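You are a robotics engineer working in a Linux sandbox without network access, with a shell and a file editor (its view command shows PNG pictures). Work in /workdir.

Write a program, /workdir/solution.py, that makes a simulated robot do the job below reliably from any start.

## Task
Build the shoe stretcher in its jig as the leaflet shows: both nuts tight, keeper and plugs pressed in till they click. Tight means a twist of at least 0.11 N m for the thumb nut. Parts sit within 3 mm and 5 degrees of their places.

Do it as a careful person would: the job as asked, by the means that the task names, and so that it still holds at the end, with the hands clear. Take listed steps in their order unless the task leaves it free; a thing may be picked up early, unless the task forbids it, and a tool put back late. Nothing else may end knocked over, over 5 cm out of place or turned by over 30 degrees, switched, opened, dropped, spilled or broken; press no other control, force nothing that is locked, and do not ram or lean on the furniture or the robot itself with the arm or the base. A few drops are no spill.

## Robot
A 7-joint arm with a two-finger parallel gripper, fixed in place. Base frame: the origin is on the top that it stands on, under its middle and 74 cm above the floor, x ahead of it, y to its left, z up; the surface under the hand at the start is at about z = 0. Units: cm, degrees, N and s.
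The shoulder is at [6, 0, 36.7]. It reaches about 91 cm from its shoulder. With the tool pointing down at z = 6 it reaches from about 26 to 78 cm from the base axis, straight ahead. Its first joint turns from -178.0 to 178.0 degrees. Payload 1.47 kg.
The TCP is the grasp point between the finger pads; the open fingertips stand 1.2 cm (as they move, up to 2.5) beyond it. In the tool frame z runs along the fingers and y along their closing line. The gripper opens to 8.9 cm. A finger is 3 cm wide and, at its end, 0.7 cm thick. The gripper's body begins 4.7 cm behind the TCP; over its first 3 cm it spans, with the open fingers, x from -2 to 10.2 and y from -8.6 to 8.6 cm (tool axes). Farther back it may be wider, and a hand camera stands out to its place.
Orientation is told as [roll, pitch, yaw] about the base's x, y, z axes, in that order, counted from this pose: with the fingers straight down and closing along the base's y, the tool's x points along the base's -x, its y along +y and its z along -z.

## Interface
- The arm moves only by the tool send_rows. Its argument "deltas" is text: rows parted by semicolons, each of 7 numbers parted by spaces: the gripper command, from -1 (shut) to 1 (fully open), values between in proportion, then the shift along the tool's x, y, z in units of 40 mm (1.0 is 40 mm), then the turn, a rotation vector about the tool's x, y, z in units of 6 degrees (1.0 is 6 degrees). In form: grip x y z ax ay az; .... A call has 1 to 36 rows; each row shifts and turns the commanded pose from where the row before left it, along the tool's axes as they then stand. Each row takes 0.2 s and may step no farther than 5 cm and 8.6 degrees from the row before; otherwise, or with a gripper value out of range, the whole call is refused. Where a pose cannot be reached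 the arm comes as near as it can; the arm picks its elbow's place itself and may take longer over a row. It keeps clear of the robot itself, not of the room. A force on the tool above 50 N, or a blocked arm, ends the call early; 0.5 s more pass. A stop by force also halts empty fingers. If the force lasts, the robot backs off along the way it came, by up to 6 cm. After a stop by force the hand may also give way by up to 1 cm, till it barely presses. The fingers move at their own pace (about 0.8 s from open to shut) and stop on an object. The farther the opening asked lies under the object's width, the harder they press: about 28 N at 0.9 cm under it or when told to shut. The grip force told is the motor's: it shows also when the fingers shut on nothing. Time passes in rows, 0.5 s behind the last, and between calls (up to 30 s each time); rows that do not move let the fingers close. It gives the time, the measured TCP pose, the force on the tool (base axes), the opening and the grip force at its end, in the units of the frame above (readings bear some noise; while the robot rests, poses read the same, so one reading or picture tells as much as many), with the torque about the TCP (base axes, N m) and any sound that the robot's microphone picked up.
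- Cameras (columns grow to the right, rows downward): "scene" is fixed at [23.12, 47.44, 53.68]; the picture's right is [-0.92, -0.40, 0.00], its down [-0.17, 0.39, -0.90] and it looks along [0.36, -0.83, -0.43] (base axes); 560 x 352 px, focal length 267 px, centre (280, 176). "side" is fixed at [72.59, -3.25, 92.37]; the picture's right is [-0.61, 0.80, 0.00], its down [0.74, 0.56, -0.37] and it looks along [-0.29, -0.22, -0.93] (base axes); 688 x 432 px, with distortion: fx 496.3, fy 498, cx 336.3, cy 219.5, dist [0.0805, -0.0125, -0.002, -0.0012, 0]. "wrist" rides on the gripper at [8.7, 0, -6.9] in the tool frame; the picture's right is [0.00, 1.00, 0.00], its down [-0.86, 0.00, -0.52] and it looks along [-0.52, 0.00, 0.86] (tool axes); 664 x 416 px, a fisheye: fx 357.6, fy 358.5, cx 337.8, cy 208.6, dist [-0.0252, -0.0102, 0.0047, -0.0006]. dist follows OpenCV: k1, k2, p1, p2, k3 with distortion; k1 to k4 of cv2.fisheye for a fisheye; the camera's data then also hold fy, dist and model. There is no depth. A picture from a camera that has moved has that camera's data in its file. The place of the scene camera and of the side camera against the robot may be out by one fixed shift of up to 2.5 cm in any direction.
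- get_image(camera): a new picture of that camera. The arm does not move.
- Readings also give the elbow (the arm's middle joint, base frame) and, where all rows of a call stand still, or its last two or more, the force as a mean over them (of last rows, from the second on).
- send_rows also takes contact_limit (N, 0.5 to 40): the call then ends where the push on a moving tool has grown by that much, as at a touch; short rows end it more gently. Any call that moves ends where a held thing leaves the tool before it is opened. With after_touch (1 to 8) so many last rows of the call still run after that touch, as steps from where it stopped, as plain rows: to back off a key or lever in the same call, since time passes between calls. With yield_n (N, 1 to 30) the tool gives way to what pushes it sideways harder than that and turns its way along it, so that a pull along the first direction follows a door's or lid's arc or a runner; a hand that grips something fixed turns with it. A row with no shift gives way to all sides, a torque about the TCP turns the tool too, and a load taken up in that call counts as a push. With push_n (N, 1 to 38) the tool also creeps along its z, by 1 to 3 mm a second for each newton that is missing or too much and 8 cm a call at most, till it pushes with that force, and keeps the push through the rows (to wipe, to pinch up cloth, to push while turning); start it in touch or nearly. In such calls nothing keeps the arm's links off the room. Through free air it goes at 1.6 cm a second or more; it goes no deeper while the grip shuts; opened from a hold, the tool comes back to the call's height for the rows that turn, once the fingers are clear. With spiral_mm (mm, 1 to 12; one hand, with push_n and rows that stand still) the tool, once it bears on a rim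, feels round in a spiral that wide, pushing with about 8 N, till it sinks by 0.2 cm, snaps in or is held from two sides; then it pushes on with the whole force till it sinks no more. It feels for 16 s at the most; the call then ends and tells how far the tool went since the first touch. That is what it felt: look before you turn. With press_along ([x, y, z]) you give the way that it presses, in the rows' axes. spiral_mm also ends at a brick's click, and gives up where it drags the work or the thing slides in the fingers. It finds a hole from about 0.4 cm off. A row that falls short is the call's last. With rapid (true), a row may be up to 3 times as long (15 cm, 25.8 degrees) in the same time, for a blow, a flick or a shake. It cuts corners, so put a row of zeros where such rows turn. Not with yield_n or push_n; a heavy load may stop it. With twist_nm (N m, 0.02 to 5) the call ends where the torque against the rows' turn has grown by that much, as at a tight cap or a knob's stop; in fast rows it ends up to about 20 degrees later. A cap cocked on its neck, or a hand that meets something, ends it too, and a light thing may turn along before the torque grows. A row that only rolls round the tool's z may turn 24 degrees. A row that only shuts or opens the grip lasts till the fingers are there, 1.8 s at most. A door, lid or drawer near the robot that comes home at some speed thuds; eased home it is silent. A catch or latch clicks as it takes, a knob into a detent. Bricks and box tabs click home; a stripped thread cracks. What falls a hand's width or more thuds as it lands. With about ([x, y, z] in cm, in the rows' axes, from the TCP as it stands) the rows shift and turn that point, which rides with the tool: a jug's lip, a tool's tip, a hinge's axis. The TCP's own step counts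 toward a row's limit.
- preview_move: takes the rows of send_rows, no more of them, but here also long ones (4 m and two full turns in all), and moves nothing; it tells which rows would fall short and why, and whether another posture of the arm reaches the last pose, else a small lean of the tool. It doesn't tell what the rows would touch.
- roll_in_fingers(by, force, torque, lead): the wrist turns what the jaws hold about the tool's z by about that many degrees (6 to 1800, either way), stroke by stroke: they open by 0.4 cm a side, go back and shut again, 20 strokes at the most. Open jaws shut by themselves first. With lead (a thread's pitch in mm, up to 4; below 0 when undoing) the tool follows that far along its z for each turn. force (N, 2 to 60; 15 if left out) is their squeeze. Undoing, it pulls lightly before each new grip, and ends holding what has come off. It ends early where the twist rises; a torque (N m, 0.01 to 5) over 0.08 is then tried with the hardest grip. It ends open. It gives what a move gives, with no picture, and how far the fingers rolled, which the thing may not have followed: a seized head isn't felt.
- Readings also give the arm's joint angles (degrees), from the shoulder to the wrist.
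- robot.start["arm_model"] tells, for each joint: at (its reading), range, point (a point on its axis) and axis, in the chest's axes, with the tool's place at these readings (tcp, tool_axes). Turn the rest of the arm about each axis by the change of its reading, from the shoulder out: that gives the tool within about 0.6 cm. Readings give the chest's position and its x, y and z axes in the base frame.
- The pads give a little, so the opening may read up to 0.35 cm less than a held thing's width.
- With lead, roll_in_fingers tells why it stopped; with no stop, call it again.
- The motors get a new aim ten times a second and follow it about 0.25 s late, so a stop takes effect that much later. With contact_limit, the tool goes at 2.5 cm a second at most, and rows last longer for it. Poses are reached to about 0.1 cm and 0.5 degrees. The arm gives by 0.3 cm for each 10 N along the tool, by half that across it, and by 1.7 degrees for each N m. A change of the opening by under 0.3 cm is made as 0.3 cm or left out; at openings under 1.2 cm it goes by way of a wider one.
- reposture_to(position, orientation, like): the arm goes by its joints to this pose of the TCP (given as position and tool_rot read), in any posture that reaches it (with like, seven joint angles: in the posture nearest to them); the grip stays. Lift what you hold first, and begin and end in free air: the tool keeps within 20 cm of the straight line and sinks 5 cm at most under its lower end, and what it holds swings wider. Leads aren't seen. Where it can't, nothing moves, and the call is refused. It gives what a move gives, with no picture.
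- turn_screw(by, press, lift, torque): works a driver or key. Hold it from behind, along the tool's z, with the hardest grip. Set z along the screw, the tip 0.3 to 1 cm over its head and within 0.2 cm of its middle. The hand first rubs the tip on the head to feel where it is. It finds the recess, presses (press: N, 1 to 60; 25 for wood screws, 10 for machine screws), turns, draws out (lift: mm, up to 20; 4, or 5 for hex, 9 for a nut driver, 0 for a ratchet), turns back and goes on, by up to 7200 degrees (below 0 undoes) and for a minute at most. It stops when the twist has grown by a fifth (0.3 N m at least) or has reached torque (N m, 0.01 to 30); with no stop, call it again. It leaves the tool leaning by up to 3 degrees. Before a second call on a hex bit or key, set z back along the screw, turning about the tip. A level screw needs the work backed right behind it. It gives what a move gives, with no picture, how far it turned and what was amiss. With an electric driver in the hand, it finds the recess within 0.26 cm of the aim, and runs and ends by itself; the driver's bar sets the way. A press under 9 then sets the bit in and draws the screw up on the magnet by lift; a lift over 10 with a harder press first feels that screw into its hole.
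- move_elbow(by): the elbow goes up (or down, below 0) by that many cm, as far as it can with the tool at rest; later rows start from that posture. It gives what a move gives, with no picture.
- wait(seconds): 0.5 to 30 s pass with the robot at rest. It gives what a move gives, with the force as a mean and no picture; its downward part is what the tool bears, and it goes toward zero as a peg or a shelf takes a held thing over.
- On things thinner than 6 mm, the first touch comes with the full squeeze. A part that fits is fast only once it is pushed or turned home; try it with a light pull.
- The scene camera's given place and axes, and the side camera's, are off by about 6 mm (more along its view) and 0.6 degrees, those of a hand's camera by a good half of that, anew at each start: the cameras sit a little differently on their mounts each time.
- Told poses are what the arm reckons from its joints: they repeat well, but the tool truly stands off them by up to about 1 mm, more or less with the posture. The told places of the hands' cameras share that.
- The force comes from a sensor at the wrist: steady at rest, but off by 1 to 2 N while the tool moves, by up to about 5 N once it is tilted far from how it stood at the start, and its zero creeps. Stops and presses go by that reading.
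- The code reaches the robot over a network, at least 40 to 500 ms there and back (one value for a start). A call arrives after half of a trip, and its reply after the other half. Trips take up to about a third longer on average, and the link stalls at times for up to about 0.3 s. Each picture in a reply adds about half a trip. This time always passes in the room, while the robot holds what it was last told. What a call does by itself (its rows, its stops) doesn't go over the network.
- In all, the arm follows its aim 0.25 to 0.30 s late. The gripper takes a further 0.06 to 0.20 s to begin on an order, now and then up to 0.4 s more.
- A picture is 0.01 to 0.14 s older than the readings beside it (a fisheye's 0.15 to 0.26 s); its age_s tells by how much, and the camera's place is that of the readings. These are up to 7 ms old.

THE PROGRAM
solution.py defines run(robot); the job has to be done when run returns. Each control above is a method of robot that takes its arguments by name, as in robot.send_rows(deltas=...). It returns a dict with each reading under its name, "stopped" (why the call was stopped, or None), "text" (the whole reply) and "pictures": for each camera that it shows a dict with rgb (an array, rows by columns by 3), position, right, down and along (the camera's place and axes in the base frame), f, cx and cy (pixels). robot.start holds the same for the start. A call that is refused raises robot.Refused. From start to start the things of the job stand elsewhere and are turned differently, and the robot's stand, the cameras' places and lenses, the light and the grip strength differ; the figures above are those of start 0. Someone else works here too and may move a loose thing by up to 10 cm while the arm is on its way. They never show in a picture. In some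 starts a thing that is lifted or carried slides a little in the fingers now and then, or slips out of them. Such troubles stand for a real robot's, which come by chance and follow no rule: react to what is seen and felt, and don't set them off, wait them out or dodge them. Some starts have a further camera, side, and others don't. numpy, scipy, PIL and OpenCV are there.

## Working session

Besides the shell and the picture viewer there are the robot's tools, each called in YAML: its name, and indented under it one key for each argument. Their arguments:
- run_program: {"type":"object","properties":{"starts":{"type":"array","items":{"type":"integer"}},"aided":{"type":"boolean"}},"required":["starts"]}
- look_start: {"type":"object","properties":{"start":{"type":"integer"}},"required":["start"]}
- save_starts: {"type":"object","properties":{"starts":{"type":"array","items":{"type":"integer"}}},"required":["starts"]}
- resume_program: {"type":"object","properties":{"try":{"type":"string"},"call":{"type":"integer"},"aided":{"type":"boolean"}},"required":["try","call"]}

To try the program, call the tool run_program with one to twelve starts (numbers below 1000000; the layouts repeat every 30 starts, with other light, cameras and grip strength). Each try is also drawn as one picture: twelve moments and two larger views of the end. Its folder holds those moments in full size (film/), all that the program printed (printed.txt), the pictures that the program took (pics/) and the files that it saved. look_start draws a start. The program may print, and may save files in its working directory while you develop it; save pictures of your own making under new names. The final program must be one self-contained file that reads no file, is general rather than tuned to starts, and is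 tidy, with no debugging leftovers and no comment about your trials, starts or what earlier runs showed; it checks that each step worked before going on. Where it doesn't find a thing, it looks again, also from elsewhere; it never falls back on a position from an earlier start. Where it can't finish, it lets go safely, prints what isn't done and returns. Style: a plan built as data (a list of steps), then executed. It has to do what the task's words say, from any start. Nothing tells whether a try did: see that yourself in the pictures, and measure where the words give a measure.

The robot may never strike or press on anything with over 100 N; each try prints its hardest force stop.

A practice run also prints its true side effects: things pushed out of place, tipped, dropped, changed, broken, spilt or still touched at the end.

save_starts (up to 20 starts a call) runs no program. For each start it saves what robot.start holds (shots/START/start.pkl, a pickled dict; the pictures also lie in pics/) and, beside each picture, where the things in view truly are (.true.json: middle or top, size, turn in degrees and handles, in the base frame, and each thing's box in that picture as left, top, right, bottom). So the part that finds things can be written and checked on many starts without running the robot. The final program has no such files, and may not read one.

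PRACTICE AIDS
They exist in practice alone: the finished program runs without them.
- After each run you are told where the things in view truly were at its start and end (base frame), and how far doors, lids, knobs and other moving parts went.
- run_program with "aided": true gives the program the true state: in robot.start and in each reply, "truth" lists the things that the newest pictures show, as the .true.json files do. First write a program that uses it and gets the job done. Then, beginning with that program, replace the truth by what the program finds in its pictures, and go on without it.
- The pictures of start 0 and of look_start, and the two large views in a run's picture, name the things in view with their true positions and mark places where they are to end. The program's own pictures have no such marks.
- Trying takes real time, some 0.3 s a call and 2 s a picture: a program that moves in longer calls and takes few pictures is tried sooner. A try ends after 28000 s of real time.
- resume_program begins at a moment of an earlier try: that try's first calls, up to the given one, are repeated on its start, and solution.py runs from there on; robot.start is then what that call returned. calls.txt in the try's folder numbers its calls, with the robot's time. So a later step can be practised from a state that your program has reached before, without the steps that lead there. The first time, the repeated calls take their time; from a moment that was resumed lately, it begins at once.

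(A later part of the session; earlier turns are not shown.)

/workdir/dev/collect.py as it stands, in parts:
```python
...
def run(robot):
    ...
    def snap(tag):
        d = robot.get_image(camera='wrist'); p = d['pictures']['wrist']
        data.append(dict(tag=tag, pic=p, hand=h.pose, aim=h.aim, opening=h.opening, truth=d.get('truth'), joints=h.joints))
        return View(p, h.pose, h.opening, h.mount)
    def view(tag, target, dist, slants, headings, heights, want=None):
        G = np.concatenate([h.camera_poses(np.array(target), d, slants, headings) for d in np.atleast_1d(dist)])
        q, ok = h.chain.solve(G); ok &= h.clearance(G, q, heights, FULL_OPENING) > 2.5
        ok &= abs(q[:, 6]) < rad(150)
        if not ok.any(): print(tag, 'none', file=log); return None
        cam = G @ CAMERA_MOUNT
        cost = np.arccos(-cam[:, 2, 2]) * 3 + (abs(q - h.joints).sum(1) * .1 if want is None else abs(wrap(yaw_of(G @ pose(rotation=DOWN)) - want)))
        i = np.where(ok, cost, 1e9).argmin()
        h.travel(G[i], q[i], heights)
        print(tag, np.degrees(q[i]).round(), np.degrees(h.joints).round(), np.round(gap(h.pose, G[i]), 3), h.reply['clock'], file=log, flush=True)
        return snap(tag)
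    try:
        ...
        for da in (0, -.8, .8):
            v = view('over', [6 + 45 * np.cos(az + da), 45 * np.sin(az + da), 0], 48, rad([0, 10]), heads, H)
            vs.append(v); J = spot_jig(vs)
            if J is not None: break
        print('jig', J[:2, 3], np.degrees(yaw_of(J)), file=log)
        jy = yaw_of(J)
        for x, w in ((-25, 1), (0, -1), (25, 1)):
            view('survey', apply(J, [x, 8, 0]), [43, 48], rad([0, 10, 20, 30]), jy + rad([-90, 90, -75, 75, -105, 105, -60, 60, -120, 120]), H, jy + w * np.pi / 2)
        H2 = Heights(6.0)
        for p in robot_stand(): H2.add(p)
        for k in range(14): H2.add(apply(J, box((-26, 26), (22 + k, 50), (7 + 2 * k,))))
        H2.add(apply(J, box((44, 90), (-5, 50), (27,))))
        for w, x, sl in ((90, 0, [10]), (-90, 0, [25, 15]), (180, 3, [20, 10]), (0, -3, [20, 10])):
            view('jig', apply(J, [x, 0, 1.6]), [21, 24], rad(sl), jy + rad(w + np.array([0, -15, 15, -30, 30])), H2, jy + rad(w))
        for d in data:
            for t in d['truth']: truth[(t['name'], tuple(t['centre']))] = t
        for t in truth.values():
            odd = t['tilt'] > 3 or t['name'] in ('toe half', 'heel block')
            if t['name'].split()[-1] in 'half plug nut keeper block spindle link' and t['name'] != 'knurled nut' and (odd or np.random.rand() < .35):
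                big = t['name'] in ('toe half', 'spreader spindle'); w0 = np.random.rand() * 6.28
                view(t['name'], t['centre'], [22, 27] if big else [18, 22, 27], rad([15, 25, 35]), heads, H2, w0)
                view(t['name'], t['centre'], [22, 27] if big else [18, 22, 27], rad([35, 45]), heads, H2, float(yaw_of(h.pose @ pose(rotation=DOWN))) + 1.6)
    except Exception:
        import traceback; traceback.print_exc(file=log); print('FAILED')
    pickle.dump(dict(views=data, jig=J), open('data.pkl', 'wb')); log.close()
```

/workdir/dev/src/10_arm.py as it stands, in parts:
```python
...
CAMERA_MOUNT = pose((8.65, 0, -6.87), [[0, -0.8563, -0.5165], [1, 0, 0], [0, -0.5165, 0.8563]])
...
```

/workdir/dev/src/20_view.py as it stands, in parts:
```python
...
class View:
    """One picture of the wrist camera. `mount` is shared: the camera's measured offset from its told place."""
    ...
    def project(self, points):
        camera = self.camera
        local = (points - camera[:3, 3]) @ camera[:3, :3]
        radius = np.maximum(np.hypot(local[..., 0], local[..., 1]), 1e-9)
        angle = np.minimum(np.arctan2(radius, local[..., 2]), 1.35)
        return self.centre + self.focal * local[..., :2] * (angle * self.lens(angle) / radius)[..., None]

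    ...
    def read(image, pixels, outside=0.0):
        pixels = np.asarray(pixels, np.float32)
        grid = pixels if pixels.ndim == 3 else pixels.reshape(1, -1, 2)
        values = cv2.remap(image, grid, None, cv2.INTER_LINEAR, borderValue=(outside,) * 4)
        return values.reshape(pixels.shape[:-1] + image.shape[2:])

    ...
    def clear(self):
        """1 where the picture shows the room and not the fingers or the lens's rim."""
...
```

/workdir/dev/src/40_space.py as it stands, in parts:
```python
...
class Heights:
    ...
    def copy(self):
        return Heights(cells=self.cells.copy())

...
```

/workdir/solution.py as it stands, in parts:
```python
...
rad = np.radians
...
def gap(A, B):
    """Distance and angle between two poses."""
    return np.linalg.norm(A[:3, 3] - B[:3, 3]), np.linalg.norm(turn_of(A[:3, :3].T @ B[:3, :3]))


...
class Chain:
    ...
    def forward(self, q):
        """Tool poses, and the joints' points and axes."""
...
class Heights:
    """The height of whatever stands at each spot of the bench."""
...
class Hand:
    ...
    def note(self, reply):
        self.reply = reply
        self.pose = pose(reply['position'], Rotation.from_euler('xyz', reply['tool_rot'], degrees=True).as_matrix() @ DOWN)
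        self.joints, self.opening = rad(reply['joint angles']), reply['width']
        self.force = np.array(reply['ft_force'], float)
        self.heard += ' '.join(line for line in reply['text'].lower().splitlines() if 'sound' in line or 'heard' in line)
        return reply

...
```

```bash
cd /workdir; cat runs/007_start28/log.txt | sed 's/\. / /g; s/  */ /g' | cut -c1-150; tail -3 runs/007_start3/log.txt
```

```text
over [ 49 18 -0 86 -20 99 140.] [ 51 18 -2 86 -19 100 140.] [0.065 0.003] 10.4
jig [42.66666667 8 ] -135.0
survey [ 31 23 -0 93 -35 61 93.] [ 35 23 -4 92 -33 61 91.] [0.094 0.007] 13.1
survey [ 20 -23 -0 145 -38 49 88.] [ 31 -23 -11 145 -43 52 91.] [0.083 0.004] 17.0
survey [-26 -7 0 122 0 64 -11.] [ 29 -12 -52 122 -10 65 -3.] [0.058 0.004] 20.9
jig [ 3 16 0 133 21 48 -149.] [ 33 18 -30 132 32 51 -157.] [0.123 0.002] 25.9
jig [ 15 4 -0 153 -44 20 101.] [107 35 -75 152 51 23 33.] [0.048 0.004] 34.0
jig [ 20 11 -0 141 -25 44 146.] [103 57 -78 138 49 56 91.] [0.046 0.005] 37.7
jig [ 18 6 0 152 75 10 -100.] [ 68 10 -50 152 82 17 -104.] [0.037 0.002] 45.9
toe half [ 33 45 -0 82 -12 66 144.] [ 73 68 -66 79 47 79 113.] [0.039 0.004] 53.8
toe half [26 42 0 88 3 53 39.] [ 60 54 -48 85 45 65 16.] [0.101 0.002] 57.9
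toe half [18 55 -0 69 -1 39 3.] [ 42 64 -41 66 47 49 -19.] [0.071 0.004] 60.2
toe half [ 21 74 -0 32 -4 73 -113.] [ 28 75 -25 32 21 74 -119.] [0.055 0.002] 64.6
heel block none
heel block none
spreader spindle [ 4 8 0 139 17 46 -144.] [ 39 9 -34 138 24 47 -149.] [0.125 0.005] 70.6
spreader spindle [ 7 -4 0 158 6 24 137.] [ 46 -6 -40 158 -2 23 143.] [0.109 0.004] 80.4
bunion plug [ -6 26 0 107 5 52 -144.] [ 5 27 -12 107 12 53 -148.] [0.079 0.004] 90.2
bunion plug [ -4 28 -0 117 -5 33 -135.] [ 12 29 -16 116 8 33 -144.] [0.073 0.002] 91.8
bunion plug [-24 -15 -0 162 -1 37 -8.] [ 9 -18 -36 162 -18 39 5.] [0.084 0.002] 96.7
bunion plug [ -7 -8 -0 157 -12 43 -27.] [ 23 -9 -30 156 -18 44 -22.] [0.071 0.003] 98.8
thumb nut [-40 -2 -0 161 -50 16 97.] [ -6 -3 -34 161 -52 17 99.] [0.03 0.002] 103.3
thumb nut [-36 6 -0 148 -5 29 -32.] [ 4 8 -39 148 7 29 -40.] [0.077 0.006] 108.2
bunion plug [ 10 31 -0 96 -10 66 150.] [ 34 34 -29 97 6 66 139.] [0.172 0.005] 115.4
bunion plug [ 6 36 0 105 1 43 6.] [ 6 36 0 105 0 43 6.] [0.076 0.004] 120.8
bunion plug [ 9 36 0 105 14 24 -33.] [ -2 37 12 106 -1 23 -23.] [0.036 0.005] 123.1
bunion plug [ 14 42 -0 91 -5 46 -102.] [ -4 45 23 90 -26 49 -90.] [0.109 0.006] 128.1
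thumb nut [-67.  11.   0. 142.   7.  25. 121.] [-48.  12. -18. 142.  15.  26. 116.] [0.041 0.005] 121.2
bunion plug [ -54.   43.    0.   77.   10.   74. -148.] [ -63.   44.   13.   77.    1.   74. -143.] [0.096 0.003] 132.0
bunion plug [-56.  17.   0. 130.  16.  22. 140.] [-31.  18. -25. 128.  32.  25. 128.] [0.106 0.002] 142.9
```

```bash
cd /workdir; cat > dev/ld.py <<'E'
import pickle, glob, sys, time, os
for f in sorted(glob.glob('/workdir/dev/src/*.py')): exec(compile(open(f).read(), f, 'exec'))
np.set_printoptions(precision=3, suppress=True, linewidth=200)
def load(run):
    d = pickle.load(open(f'/workdir/runs/{run}/data.pkl', 'rb')); m = CAMERA_MOUNT.copy(); vs = []
    for r in d['views']:
        v = View(r['pic'], r['hand'], r['opening'], m); v.tag = r['tag']; v.raw = r; vs.append(v)
    return vs, d
def show(ims, cols, sc=1.0, name='o'):
    ims = [np.ascontiguousarray(np.clip(i, 0, 255).astype(np.uint8)) for i in ims]
    ims = [np.dstack([i] * 3) if i.ndim == 2 else i for i in ims]
    if sc != 1: ims = [cv2.resize(i, None, fx=sc, fy=sc, interpolation=cv2.INTER_CUBIC if sc > 1 else cv2.INTER_AREA) for i in ims]
    while len(ims) % cols: ims.append(ims[0] * 0)
    cv2.imwrite(f'/workdir/dev/{name}.png', np.vstack([np.hstack(ims[i:i + cols]) for i in range(0, len(ims), cols)])[:, :, ::-1])
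def crop(v, P, half=40, sc=4):
    u = v.project(np.array(P, float)); g = np.stack(np.meshgrid(*[(np.arange(2 * half * sc) + .5) / sc - half] * 2), -1) + u
    return cv2.remap(v.rgb, np.float32(g), None, cv2.INTER_CUBIC), lambda px: (px - u + half) * sc - .5
def truths(d):
    T = {}
    for r in d['views']:
        for t in r['truth'] or []: T[(t['name'], tuple(t['centre']))] = t
    return list(T.values())
E
python3 - <<'E'
exec(open('/workdir/dev/ld.py').read())
vs,d=load('007_start28')
show([v.rgb*(.5+.5*v.clear[...,None]) for v in vs[:6]],2)
E
```

```text
(no output)
```

View /workdir/dev/o.png

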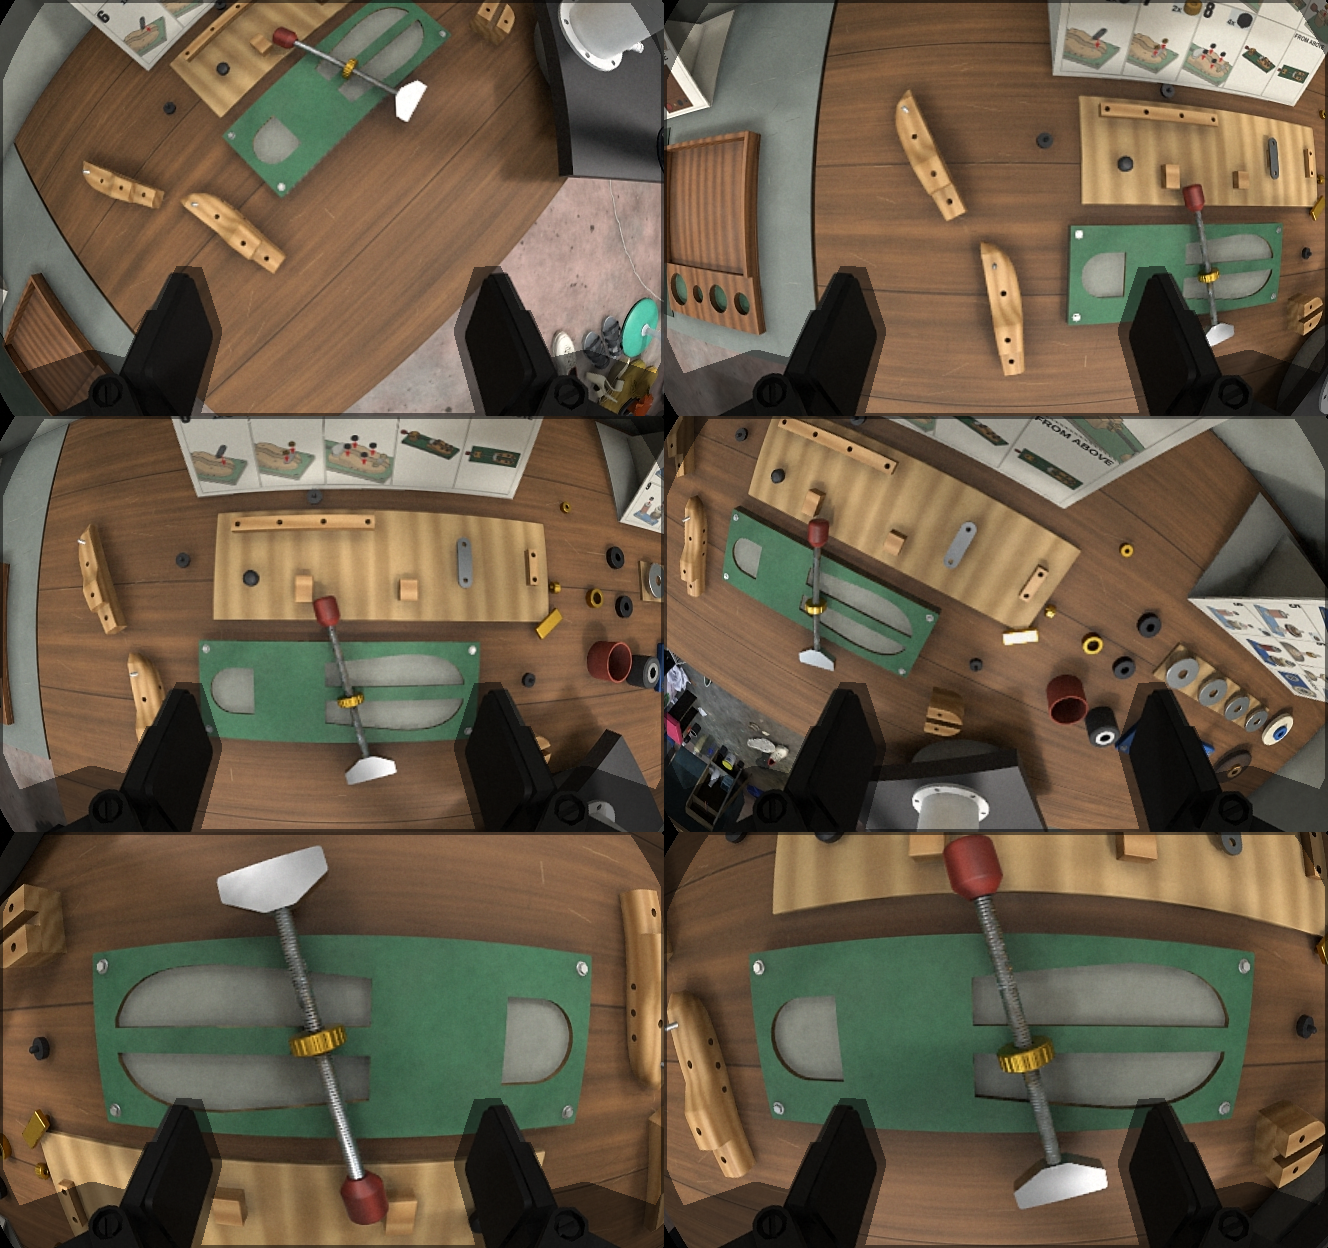

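```bash
cd /workdir; python3 - <<'E'
s=open('dev/collect.py').read()
s=s.replace("np.arccos(-cam[:, 2, 2])","np.arccos(np.clip(-cam[:, 2, 2], -1, 1))")
s=s.replace("        return snap(tag)","""        el = h.chain.forward(q[i][None])[1][0, 3]; de = np.array(h.reply['elbow']) - el
        if np.linalg.norm(de) > 4:
            try:
                h.note(robot.move_elbow(by=float(max(1, -de[2] + 1)))); h.aim = h.pose
                print('   elbow', de.round(1), np.degrees(h.joints).round(), (np.array(h.reply['elbow']) - el).round(1), np.round(gap(h.pose, G[i]), 3), h.reply['clock'], h.reply['stopped'], file=log, flush=True)
            except robot.Refused as e: print('   refused', e, file=log)
        return snap(tag)""")
s=s.replace("H2 = Heights(6.0)","H2 = Heights(4.7)")
s=s.replace("    except Exception:","""                if t['name'] in ('spreader spindle',) or (t['tilt'] > 80 and np.random.rand() < .5):
                    c = np.array(t['centre']) + (8 * np.array([np.cos(rad(t['yaw'])), np.sin(rad(t['yaw'])), 0]) if big else 0)
                    view('low ' + t['name'], c, [24, 27], rad([66]), heads, H2, rad(t['yaw']) + np.random.choice([np.pi, np.pi / 2, -np.pi / 2]))
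    except Exception:""")
s=s.replace("if t['name'].split()[-1] in","if t['name'].split()[-1] in").replace("odd = t['tilt'] > 3 or t['name'] in ('toe half', 'heel block')","odd = t['tilt'] > 3 or t['name'] in ('toe half', 'heel block', 'spreader spindle')")
open('dev/collect.py','w').write(s)
E
cat dev/src/*.py dev/collect.py > solution.py
```

```text
(no output)
```

run_program:
  starts: [6,8,12,20]
  aided: true

```text
start 6: the program ran to its end; ended at 238 s after 85 calls; force stops 0; side effects: none; picture: runs/008_start6/film.png
truly, at the start (base frame, cm): toe half middle [73.1, 29.7, 2.2], turned -46.0 degrees; toe half middle [68.9, 46.9, 2.2], turned -30.0 degrees; heel block middle [34.4, 5.0, 2.3], turned -29.0 degrees; spreader spindle middle [58.3, 15.5, 3.0], turned -135.0 degrees; toe link middle [49.0, 1.2, 1.9], turned -135.0 degrees; brass keeper middle [32.8, -3.3, 0.9], turned -31.0 degrees; thumb nut middle [30.6, 17.7, 0.5], turned -102.0 degrees; bunion plug middle [71.5, 17.4, 2.1], turned -135.0 degrees; bunion plug middle [53.1, -3.1, 1.8], turned -97.0 degrees; thumb nut middle [37.0, -16.5, 0.5], turned -12.0 degrees; bunion plug middle [63.9, 16.0, 1.8], turned -71.0 degrees; bunion plug middle [41.0, -14.4, 1.0], turned -123.0 degrees; brass spacer middle [32.2, -12.4, 0.7], turned -135.0 degrees; knurled nut middle [32.9, -20.9, 0.7], turned -135.0 degrees; sanding sleeve middle [24.5, -7.3, 2.5], turned -135.0 degrees; knurled nut middle [26.5, -16.6, 0.7], turned -135.0 degrees
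truly, at the end (base frame, cm): toe half middle [73.1, 29.7, 2.2], turned -46.0 degrees; toe half middle [68.9, 46.9, 2.2], turned -30.0 degrees; heel block middle [34.4, 5.0, 2.3], turned -29.0 degrees; spreader spindle middle [58.3, 15.5, 3.0], turned -135.0 degrees; toe link middle [49.0, 1.2, 1.9], turned -135.0 degrees; brass keeper middle [32.8, -3.3, 0.9], turned -31.0 degrees; thumb nut middle [30.6, 17.7, 0.5], turned -102.0 degrees; bunion plug middle [71.5, 17.4, 2.1], turned -135.0 degrees; bunion plug middle [53.1, -3.1, 1.8], turned -97.0 degrees; thumb nut middle [37.0, -16.5, 0.5], turned -12.0 degrees; bunion plug middle [63.9, 16.0, 1.8], turned -71.0 degrees; bunion plug middle [41.0, -14.4, 1.0], turned -123.0 degrees; brass spacer middle [32.2, -12.4, 0.7], turned -135.0 degrees; knurled nut middle [32.9, -20.9, 0.7], turned -135.0 degrees; knurled nut middle [26.5, -16.6, 0.7], turned -135.0 degrees; sanding sleeve middle [24.5, -7.3, 2.5], turned -135.0 degrees

start 8: the program ran to its end; ended at 19 s after 5 calls; force stops 0; side effects: none; picture: runs/008_start8/film.png
truly, at the start (base frame, cm): toe half middle [29.7, 1.8, 2.2], turned 1.0 degrees; toe half middle [32.1, 18.7, 2.2], turned -63.0 degrees; heel block middle [7.6, -49.1, 2.3], turned 164.0 degrees; spreader spindle middle [11.1, -26.6, 2.0], turned -4.0 degrees; toe link middle [35.0, -34.0, 1.9], turned -90.0 degrees; brass keeper middle [37.1, -28.8, 1.7], turned 119.0 degrees; thumb nut middle [30.1, -50.8, 0.5], turned 15.0 degrees; bunion plug middle [27.1, -26.9, 1.0], turned 88.0 degrees; bunion plug middle [42.7, -19.2, 0.8], turned -166.0 degrees; thumb nut middle [18.2, -40.4, 0.5], turned -49.0 degrees; bunion plug middle [32.9, -1.0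, 1.0], turned 69.0 degrees; bunion plug middle [26.9, -32.9, 0.9], turned 87.0 degrees; leaflet middle [54.1, -16.1, 13.3], turned -93.0 degrees; parts board middle [34.8, -25.2, 1.3], turned -90.0 degrees
truly, at the end (base frame, cm): toe half middle [29.7, 1.8, 2.2], turned 1.0 degrees; toe half middle [32.1, 18.7, 2.2], turned -63.0 degrees; heel block middle [7.6, -49.1, 2.3], turned 164.0 degrees; spreader spindle middle [11.1, -26.6, 2.0], turned -4.0 degrees; toe link middle [35.0, -34.0, 1.9], turned -90.0 degrees; brass keeper middle [37.1, -28.8, 1.7], turned 119.0 degrees; thumb nut middle [30.1, -50.8, 0.5], turned 15.0 degrees; bunion plug middle [27.1, -26.9, 1.0], turned 88.0 degrees; bunion plug middle [42.7, -19.2, 0.8], turned -166.0 degrees; thumb nut middle [18.2, -40.4, 0.5], turned -49.0 degrees; bunion plug middle [32.9, -1.0, 1.0], turned 69.0 degrees; bunion plug middle [26.9, -32.9, 0.9], turned 87.0 degrees
FAILED

start 12: the program ran to its end; ended at 120 s after 45 calls; force stops 0; side effects: none; picture: runs/008_start12/film.png
truly, at the start (base frame, cm): toe half middle [24.4, 5.9, 2.2], turned 7.0 degrees; toe half middle [31.2, 13.9, 2.2], turned 10.0 degrees; heel block middle [26.7, -42.3, 2.3], turned 176.0 degrees; spreader spindle middle [36.6, -20.1, 3.0], turned -91.0 degrees; toe link middle [39.7, -36.8, 1.9], turned -91.0 degrees; brass keeper middle [16.4, -36.8, 0.9], turned 143.0 degrees; thumb nut middle [12.5, -27.1, 0.5], turned -177.0 degrees; bunion plug middle [28.8, -26.7, 2.2], turned 32.0 degrees; bunion plug middle [46.6, -13.1, 1.8], turned -74.0 degrees; thumb nut middle [45.6, -43.9, 1.3], turned -11.0 degrees; bunion plug middle [45.0, -28.8, 1.8], turned -60.0 degrees; bunion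 plug middle [22.8, -22.1, 2.2], turned 94.0 degrees; parts board middle [39.7, -28.1, 1.3], turned -91.0 degrees; leaflet middle [59.4, -18.0, 13.3], turned -90.0 degrees
truly, at the end (base frame, cm): toe half middle [24.4, 5.9, 2.2], turned 7.0 degrees; toe half middle [31.2, 13.9, 2.2], turned 10.0 degrees; heel block middle [26.7, -42.3, 2.3], turned 176.0 degrees; spreader spindle middle [36.6, -20.1, 3.0], turned -91.0 degrees; toe link middle [39.7, -36.8, 1.9], turned -91.0 degrees; brass keeper middle [16.4, -36.8, 0.9], turned 143.0 degrees; thumb nut middle [12.5, -27.1, 0.5], turned -177.0 degrees; bunion plug middle [28.8, -26.7, 2.2], turned 32.0 degrees; bunion plug middle [46.6, -13.1, 1.8], turned -74.0 degrees; thumb nut middle [45.6, -43.9, 1.3], turned -11.0 degrees; bunion plug middle [45.0, -28.8, 1.8], turned -60.0 degrees; bunion plug middle [22.8, -22.1, 2.2], turned 94.0 degrees; parts board middle [39.7, -28.1, 1.3], turned -91.0 degrees; leaflet middle [59.4, -18.0, 13.3], turned -90.0 degrees; brass spacer middle [36.5, -56.0, 0.7], turned -90.0 degrees; sanding sleeve middle [27.5, -57.8, 2.5], turned -90.0 degrees

start 20: the program ran to its end; ended at 171 s after 60 calls; force stops 0; side effects: none; picture: runs/008_start20/film.png
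truly, at the start (base frame, cm): toe half middle [28.6, 56.8, 2.2], turned 18.0 degrees; toe half middle [31.3, 65.6, 2.2], turned -4.0 degrees; heel block middle [6.4, 26.4, 2.3], turned -178.0 degrees; spreader spindle middle [29.1, 17.3, 2.5], turned 109.0 degrees; toe link middle [39.5, 19.5, 1.9], turned -90.0 degrees; brass keeper middle [46.2, 12.5, 1.1], turned -128.0 degrees; thumb nut middle [42.4, 25.6, 1.3], turned -156.0 degrees; bunion plug middle [44.5, 64.9, 1.0], turned 80.0 degrees; bunion plug middle [37.7, 71.0, 1.0], turned 32.0 degrees; thumb nut middle [41.6, 42.1, 1.3], turned -38.0 degrees; bunion plug middle [21.2, 32.8, 2.3], turned 30.0 degrees; bunion plug middle [44.1, 57.8, 1.0], turned -82.0 degrees; parts board middle [39.2, 28.2, 1.3], turned -90.0 degrees
truly, at the end (base frame, cm): toe half middle [28.6, 56.8, 2.2], turned 18.0 degrees; toe half middle [31.3, 65.6, 2.2], turned -4.0 degrees; heel block middle [6.4, 26.4, 2.3], turned -178.0 degrees; spreader spindle middle [29.1, 17.3, 2.5], turned 109.0 degrees; toe link middle [39.5, 19.5, 1.9], turned -90.0 degrees; brass keeper middle [46.2, 12.5, 1.1], turned -128.0 degrees; thumb nut middle [42.4, 25.6, 1.3], turned -156.0 degrees; bunion plug middle [44.5, 64.9, 1.0], turned 80.0 degrees; bunion plug middle [37.7, 71.0, 1.0], turned 32.0 degrees; thumb nut middle [41.6, 42.1, 1.3], turned -38.0 degrees; bunion plug middle [21.2, 32.8, 2.3], turned 30.0 degrees; bunion plug middle [44.1, 57.8, 1.0], turned -82.0 degrees; parts board middle [39.2, 28.2, 1.3], turned -90.0 degrees; leaflet middle [59.2, 41.9, 13.3], turned -91.0 degrees; sanding sleeve middle [27.5, -2.8, 2.5], turned -90.0 degrees; brass spacer middle [36.5, -1.0, 0.7], turned -90.0 degrees
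```

```bash
cd /workdir; grep -h -B1 -E "elbow|refused" runs/008_start8/log.txt | sed 's/\. / /g; s/  */ /g' | cut -c1-150 | head -16; grep -c . runs/008*/log.txt; grep -l Traceback runs/008*/log.txt
```

```text
runs/008_start12/log.txt:28
runs/008_start20/log.txt:31
runs/008_start6/log.txt:52
runs/008_start8/log.txt:13
runs/008_start8/log.txt
```

```bash
cd /workdir && ls dev dev/src runs && wc -l dev/src/*.py dev/*.py && cat runs/008_start8/log.txt | tail -20; for s in 6 12 20; do echo == $s; tail -25 runs/008_start$s/log.txt; done
```

```text
dev:
all.txt
base.py
collect.py
jig_cam.pkl
jig_tool.pkl
jig_tp.pkl
jigfit.py
lay.py
ld.py
leaf.py
m_scene0.png
m_scene1.png
m_scene2.png
m_side0.png
m_side1.png
m_side2.png
m_wrist0.png
m_wrist1.png
m_wrist2.png
mm.py
mont.py
o.png
o2.png
src
t_ik.py
vt.py

dev/src:
00_head.py
10_arm.py
20_view.py
30_jig.py
40_space.py
50_hand.py

runs:
003_start5
004_start21
005_start19
005_start27
006_start27
007_start28
007_start3
008_start12
008_start20
008_start6
008_start8
   87 dev/src/00_head.py
   64 dev/src/10_arm.py
  107 dev/src/20_view.py
   52 dev/src/30_jig.py
   91 dev/src/40_space.py
  134 dev/src/50_hand.py
   44 dev/base.py
   58 dev/collect.py
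   67 dev/jigfit.py
   21 dev/lay.py
   22 dev/ld.py
   15 dev/leaf.py
   13 dev/mm.py
   11 dev/mont.py
   17 dev/t_ik.py
   39 dev/vt.py
  842 total
over [-11.  -7.  -0. 121. -33.  72. 106.] [-35.  -8.  22. 121. -30.  70. 103.] [0.058 0.004] 3.7
jig [ 19.33333333 -19.33333333] -90.00000000000001
survey [  19.  -60.   -0.  160.    6.   89. -147.] [  18.  -60.    1.  160.    7.   90. -147.] [0.013 0.007] 18.4
Traceback (most recent call last):
  File "solution.py", line 573, in run
    view('survey', apply(J, [x, 8, 0]), [43, 48], rad([0, 10, 20, 30]), jy + rad([-90, 90, -75, 75, -105, 105, -60, 60, -120, 120]), H, jy + w * np.pi / 2)
    ~~~~^^^^^^^^^^^^^^^^^^^^^^^^^^^^^^^^^^^^^^^^^^^^^^^^^^^^^^^^^^^^^^^^^^^^^^^^^^^^^^^^^^^^^^^^^^^^^^^^^^^^^^^^^^^^^^^^^^^^^^^^^^^^^^^^^^^^^^^^^^^^^^^^^^^
  File "solution.py", line 553, in view
    h.travel(G[i], q[i], heights)
    ~~~~~~~~^^^^^^^^^^^^^^^^^^^^^
  File "solution.py", line 509, in travel
    raise Trouble('no free way for the hand')
<run_path>.Trouble: no free way for the hand
== 6
heel block [ -4. -16.   0. 161.   6.  37.  66.] [-149.   20.  142.  161.  -14.   38.   81.] [0.081 0.004] 131.4
   elbow [-0.5 -6.2 -0.7] [-155.   19.  148.  161.  -10.   37.   78.] [-0.4 -5.  -0.4] [0.093 0.002] 132.8 None
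spreader spindle [ 11.  26.   0. 114.  25.  39. -98.] [-139.  -31.  148.  112.   46.   48. -111.] [0.042 0.002] 139.2
   elbow [-1.2  6.7 -1.1] [-150.  -28.  160.  113.   38.   44. -106.] [-0.7  3.9 -0.4] [0.082 0.003] 140.6 None
spreader spindle [  19.   22.   -0.  121.   -4.   33. -143.] [-133.  -25.  152.  120.   17.   35. -158.] [0.056 0.01 ] 145.0
   elbow [-1.8  5.3 -0.6] [-136.  -25.  155.  120.   14.   35. -156.] [-1.6  4.6 -0.6] [0.068 0.009] 146.3 None
low spreader spindle [ -9.  13.   0. 143.  76.  34.  42.] [-139.  -21.  128.  143.   86.   48.   38.] [0.07  0.007] 160.4
   elbow [ 1.2  7.9 -1.2] [-152.  -17.  142.  143.   82.   42.   39.] [ 0.8  4.9 -0.5] [0.037 0.006] 161.8 None
toe link [  8.  18.  -0. 137. -37.  27. 116.] [-111.  -33.  125.  138.   27.   25.   70.] [0.049 0.005] 166.9
   elbow [-3.4 14.1 -3.4] [-141.  -21.  150.  139.  -15.   23.  100.] [-1.   5.3 -0.4] [0.07  0.006] 168.7 None
toe link [  2.  21.  -0. 131.  -2.  32. -11.] [-145.  -25.  148.  130.   22.   34.  -29.] [0.049 0.006] 174.1
   elbow [-0.4  6.7 -0.8] [-150.  -24.  153.  131.   18.   33.  -26.] [-0.3  5.5 -0.6] [0.064 0.004] 175.4 None
brass keeper [  1.   3.  -0. 162. -39.  25. 143.] [-85. -27. 105. 163.  33.  23.  92.] [0.071 0.006] 181.7
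   elbow [-3.  14.8 -3.5] [-100.   -9.  106.  164.  -18.   20.  128.] [-0.7  5.2 -0.3] [0.025 0.005] 183.6 None
brass keeper [ -8.  -3.   0. 159.   1.  27.   6.] [-112.   12.   99.  158.  -23.   30.   23.] [0.052 0.005] 189.2
   elbow [-1.  -6.1 -0.6] [-114.   10.  102.  159.  -20.   29.   21.] [-0.8 -5.1 -0.4] [0.062 0.006] 190.5 None
low brass keeper [ 23.  21.  -0. 133. -24.  57. -18.] [-31.  36.  54. 130. -50.  73.   1.] [0.067 0.005] 195.3
   elbow [  4.8 -12.4  -3.6] [ -5.  24.  27. 132. -35.  62. -10.] [ 2.  -4.9 -0.5] [0.073 0.004] 197.0 None
bunion plug [  11.   54.    0.   72.   11.   66. -145.] [ -16.   63.   44.   72.  -30.   70. -124.] [0.134 0.005] 202.4
   elbow [ 1.5 -9.3 -3.2] [  -5.   56.   24.   73.  -10.   66. -134.] [ 0.8 -5.1 -0.7] [0.086 0.003] 203.9 None
bunion plug [ 14.  39.   0. 101.   5.  37. 130.] [ 37.  43. -26. 100.  31.  42. 114.] [0.12  0.005] 215.2
   elbow [-1.8  6.7 -1.1] [ 30.  41. -18. 100.  23.  39. 119.] [-1.3  4.8 -0.5] [0.107 0.002] 216.5 None
low bunion plug [ 15.  24.   0. 129. 128.  11.  39.] [  7.  24.   8. 128. 130.   9.  35.] [0.104 0.003] 221.8
bunion plug [-17.  12.  -0. 137. -17.  43. 147.] [ -6.  13. -10. 136. -14.  43. 145.] [0.206 0.002] 228.0
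bunion plug [-20.  14.  -0. 145.  -9.  22. -56.] [ -5.  15. -14. 145.   0.  23. -64.] [0.113 0.007] 236.8
== 12
   elbow [-1.   4.3 -0.3] [   6.  -51.    7.  148.   10.   92. -155.] [-1.   4.3 -0.3] [0.121 0.003] 18.5 None
survey [-31. -21.   0. 134.   7.  58. -34.] [-29. -21.  -2. 134.   6.  57. -34.] [0.147 0.006] 29.9
survey [-45.  32.  -0.  75. -22.  96. 137.] [-35.  32. -14.  75. -15.  94. 133.] [0.176 0.   ] 35.7
jig [-33.  -7.  -0. 156. -21.  47. 148.] [-24.  -7.  -9. 156. -23.  48. 150.] [0.085 0.002] 40.4
jig none
jig none
jig none
toe half none
toe half [ -1. -13.   0. 159.   9.  47.  22.] [  6. -13.  -8. 159.   7.  47.  23.] [0.062 0.007] 45.1
toe half [ 25.  -3.   0. 157.   3.  30.  22.] [ 20.  -3.   6. 157.   4.  30.  22.] [0.03  0.004] 47.8
toe half [ 40. -11.  -0. 155.  -5.  38. -46.] [ 32. -11.   9. 156.  -2.  38. -48.] [0.062 0.006] 52.7
heel block [ -68.   19.    0.  115.   11.   60. -149.] [ -35.   23.  -36.  114.   25.   64. -160.] [0.132 0.003] 60.5
   elbow [ 5.5  2.  -0.8] [ -38.   22.  -32.  114.   24.   63. -158.] [ 4.7  1.8 -0.6] [0.124 0.002] 61.6 None
heel block [-66.  21.   0. 132.   7.  24. 123.] [ -2.  47. -65. 127.  66.  49.  84.] [0.065 0.003] 70.9
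   elbow [16.4  8.6 -7. ] [-34.  24. -30. 131.  32.  29. 106.] [ 5.6  2.7 -0.7] [0.116 0.002] 72.4 None
spreader spindle [-27.   8.  -0. 138. -15.  47. 149.] [  6.  10. -33. 138.  -8.  46. 144.] [0.02  0.002] 75.8
spreader spindle [-38.   7.   0. 142.   4.  34.  34.] [-13.   7. -24. 142.  10.  34.  30.] [0.076 0.004] 80.1
low spreader spindle [-56.  55.   0.  67.  11.  92.  16.] [-45.  57. -18.  66.  24.  94.  10.] [0.086 0.002] 85.0
brass keeper [-91.  15.   0. 156. -57.  -9.  27.] [-106.   15.   38.  158.   45.   -8.  -56.] [0.056 0.005] 94.0
brass keeper [-72.  13.  -0. 148. -12.  18. -91.] [ -52.   14.  -18.  148.    2.   17. -101.] [0.013 0.003] 98.4
bunion plug [-43.   7.  -0. 142. -16.  44. 149.] [ 16.  13. -58. 142.   0.  43. 137.] [0.054 0.005] 106.3
   elbow [ 3.9  4.3 -0.6] [ 13.  12. -55. 142.  -2.  43. 138.] [ 3.5  3.8 -0.5] [0.043 0.004] 107.3 None
bunion plug [-51.  10.   0. 149.   6.  25.  33.] [-18.  11. -32. 148.  21.  26.  22.] [0.083 0.01 ] 111.6
bunion plug [-36.   9.  -0. 136. -18.  21.  40.] [ -3.  11. -32. 137.  -4.  20.  30.] [0.101 0.002] 113.8
bunion plug [ -30.    7.   -0.  138.   -5.   33. -131.] [  -8.    7.  -23.  137.    0.   33. -135.] [0.104 0.003] 120.1
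== 20
   elbow [ 13.3 -25.4 -21. ] [  49.  -16.  -41.  122.   10.   94. -140.] [ 0.5 -5.3 -0.5] [0.089 0.006] 28.8 None
jig [  53.   19.    0.  128.   23.   48. -145.] [  69.   20.  -16.  128.   29.   50. -149.] [0.209 0.006] 33.3
jig [ 66.   9.  -0. 146. -40.  23. 103.] [138.  23. -64. 148.  14.  18.  64.] [0.15  0.005] 42.0
   elbow [-10.7   3.6  -2.1] [118.  13. -49. 148. -17.  18.  86.] [-5.1  1.9 -0.4] [0.161 0.003] 43.6 None
jig [ 70.  16.  -0. 133. -22.  47. 147.] [120.  24. -50. 134.   3.  44. 129.] [0.068 0.003] 47.9
   elbow [-8.7  2.8 -1.5] [102.  18. -32. 134.  -9.  45. 138.] [-4.6  1.5 -0.4] [0.047 0.003] 49.3 None
jig [ 69.  10.   0. 148.  72.   8. -92.] [ 48.  10.  21. 149.  66.   5. -88.] [0.041 0.003] 57.7
toe half [  63.   42.    0.   87.   19.   56. -114.] [  56.   43.    8.   87.   12.   55. -110.] [0.087 0.006] 61.9
toe half [ 66.  34.   0. 104.   4.  40. 138.] [101.  43. -42. 102.  41.  48. 114.] [0.069 0.009] 70.5
   elbow [-9.4  4.2 -2.6] [ 82.  35. -18. 103.  20.  42. 127.] [-3.9  1.7 -0.5] [0.032 0.004] 71.9 None
toe half [  68.   65.    0.   45.    4.   75. -143.] [  56.   69.   33.   44.  -27.   77. -132.] [0.02  0.002] 82.2
toe half [ 66.  53.   0.  70.   4.  55. 124.] [ 73.  54. -11.  69.  14.  56. 119.] [0.087 0.005] 92.3
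heel block [ 99. -13.  -0. 157.  -4.  39. -33.] [ 83. -13.  16. 157.   2.  39. -37.] [0.145 0.002] 103.8
heel block [ 99. -13.  -0. 157.  -4.  39. -33.] [ 83. -13.  16. 157.   2.  39. -37.] [0.139 0.004] 105.5
spreader spindle [ 38.  -3.  -0. 155.  -1.  31.  -6.] [ 46.  -3.  -8. 155.  -2.  32.  -5.] [0.051 0.004] 110.9
spreader spindle [ 49. -13.  -0. 157.  -5.  38. -52.] [ 57. -13.  -9. 156.  -8.  39. -50.] [0.062 0.003] 115.0
low spreader spindle [ 48.  38.   0. 100.   2.  77.   2.] [ 56.  39.  -9. 100.   7.  77.  -2.] [0.097 0.005] 119.7
brass keeper [ 16.   4.  -0. 139.  -6.  42. 140.] [ 56.   4. -40. 140.  -2.  41. 137.] [0.048 0.005] 130.6
brass keeper [  7.   4.   0. 142.   7.  34.  92.] [ 46.   5. -39. 142.  12.  35.  88.] [0.139 0.002] 133.4
bunion plug [ 69.  73.  -0.  44. -13.  51.  46.] [73. 73. -8. 45. -3. 50. 43.] [0.11  0.004] 141.2
bunion plug [  70.   65.   -0.   43.   -3.   69. -139.] [  61.   67.   23.   42.  -25.   71. -132.] [0.051 0.004] 148.0
thumb nut [ 49.  29.  -0. 128.  -9.   7.  13.] [ 57.  29.  -6. 128.   7.   7.   0.] [0.109 0.005] 154.0
thumb nut [ 52.  36.  -0. 108.  -6.  37. -78.] [ 44.  36.   9. 108. -15.  38. -73.] [0.107 0.008] 158.2
bunion plug [ 72.   9.  -0. 150. -40.  25. 124.] [108.  11. -35. 151. -27.  22. 115.] [0.114 0.004] 165.4
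bunion plug [ 66.  11.  -0. 146.  -1.  27.  -8.] [ 74.  11.  -8. 146.   2.  26. -10.] [0.061 0.004] 170.6
```

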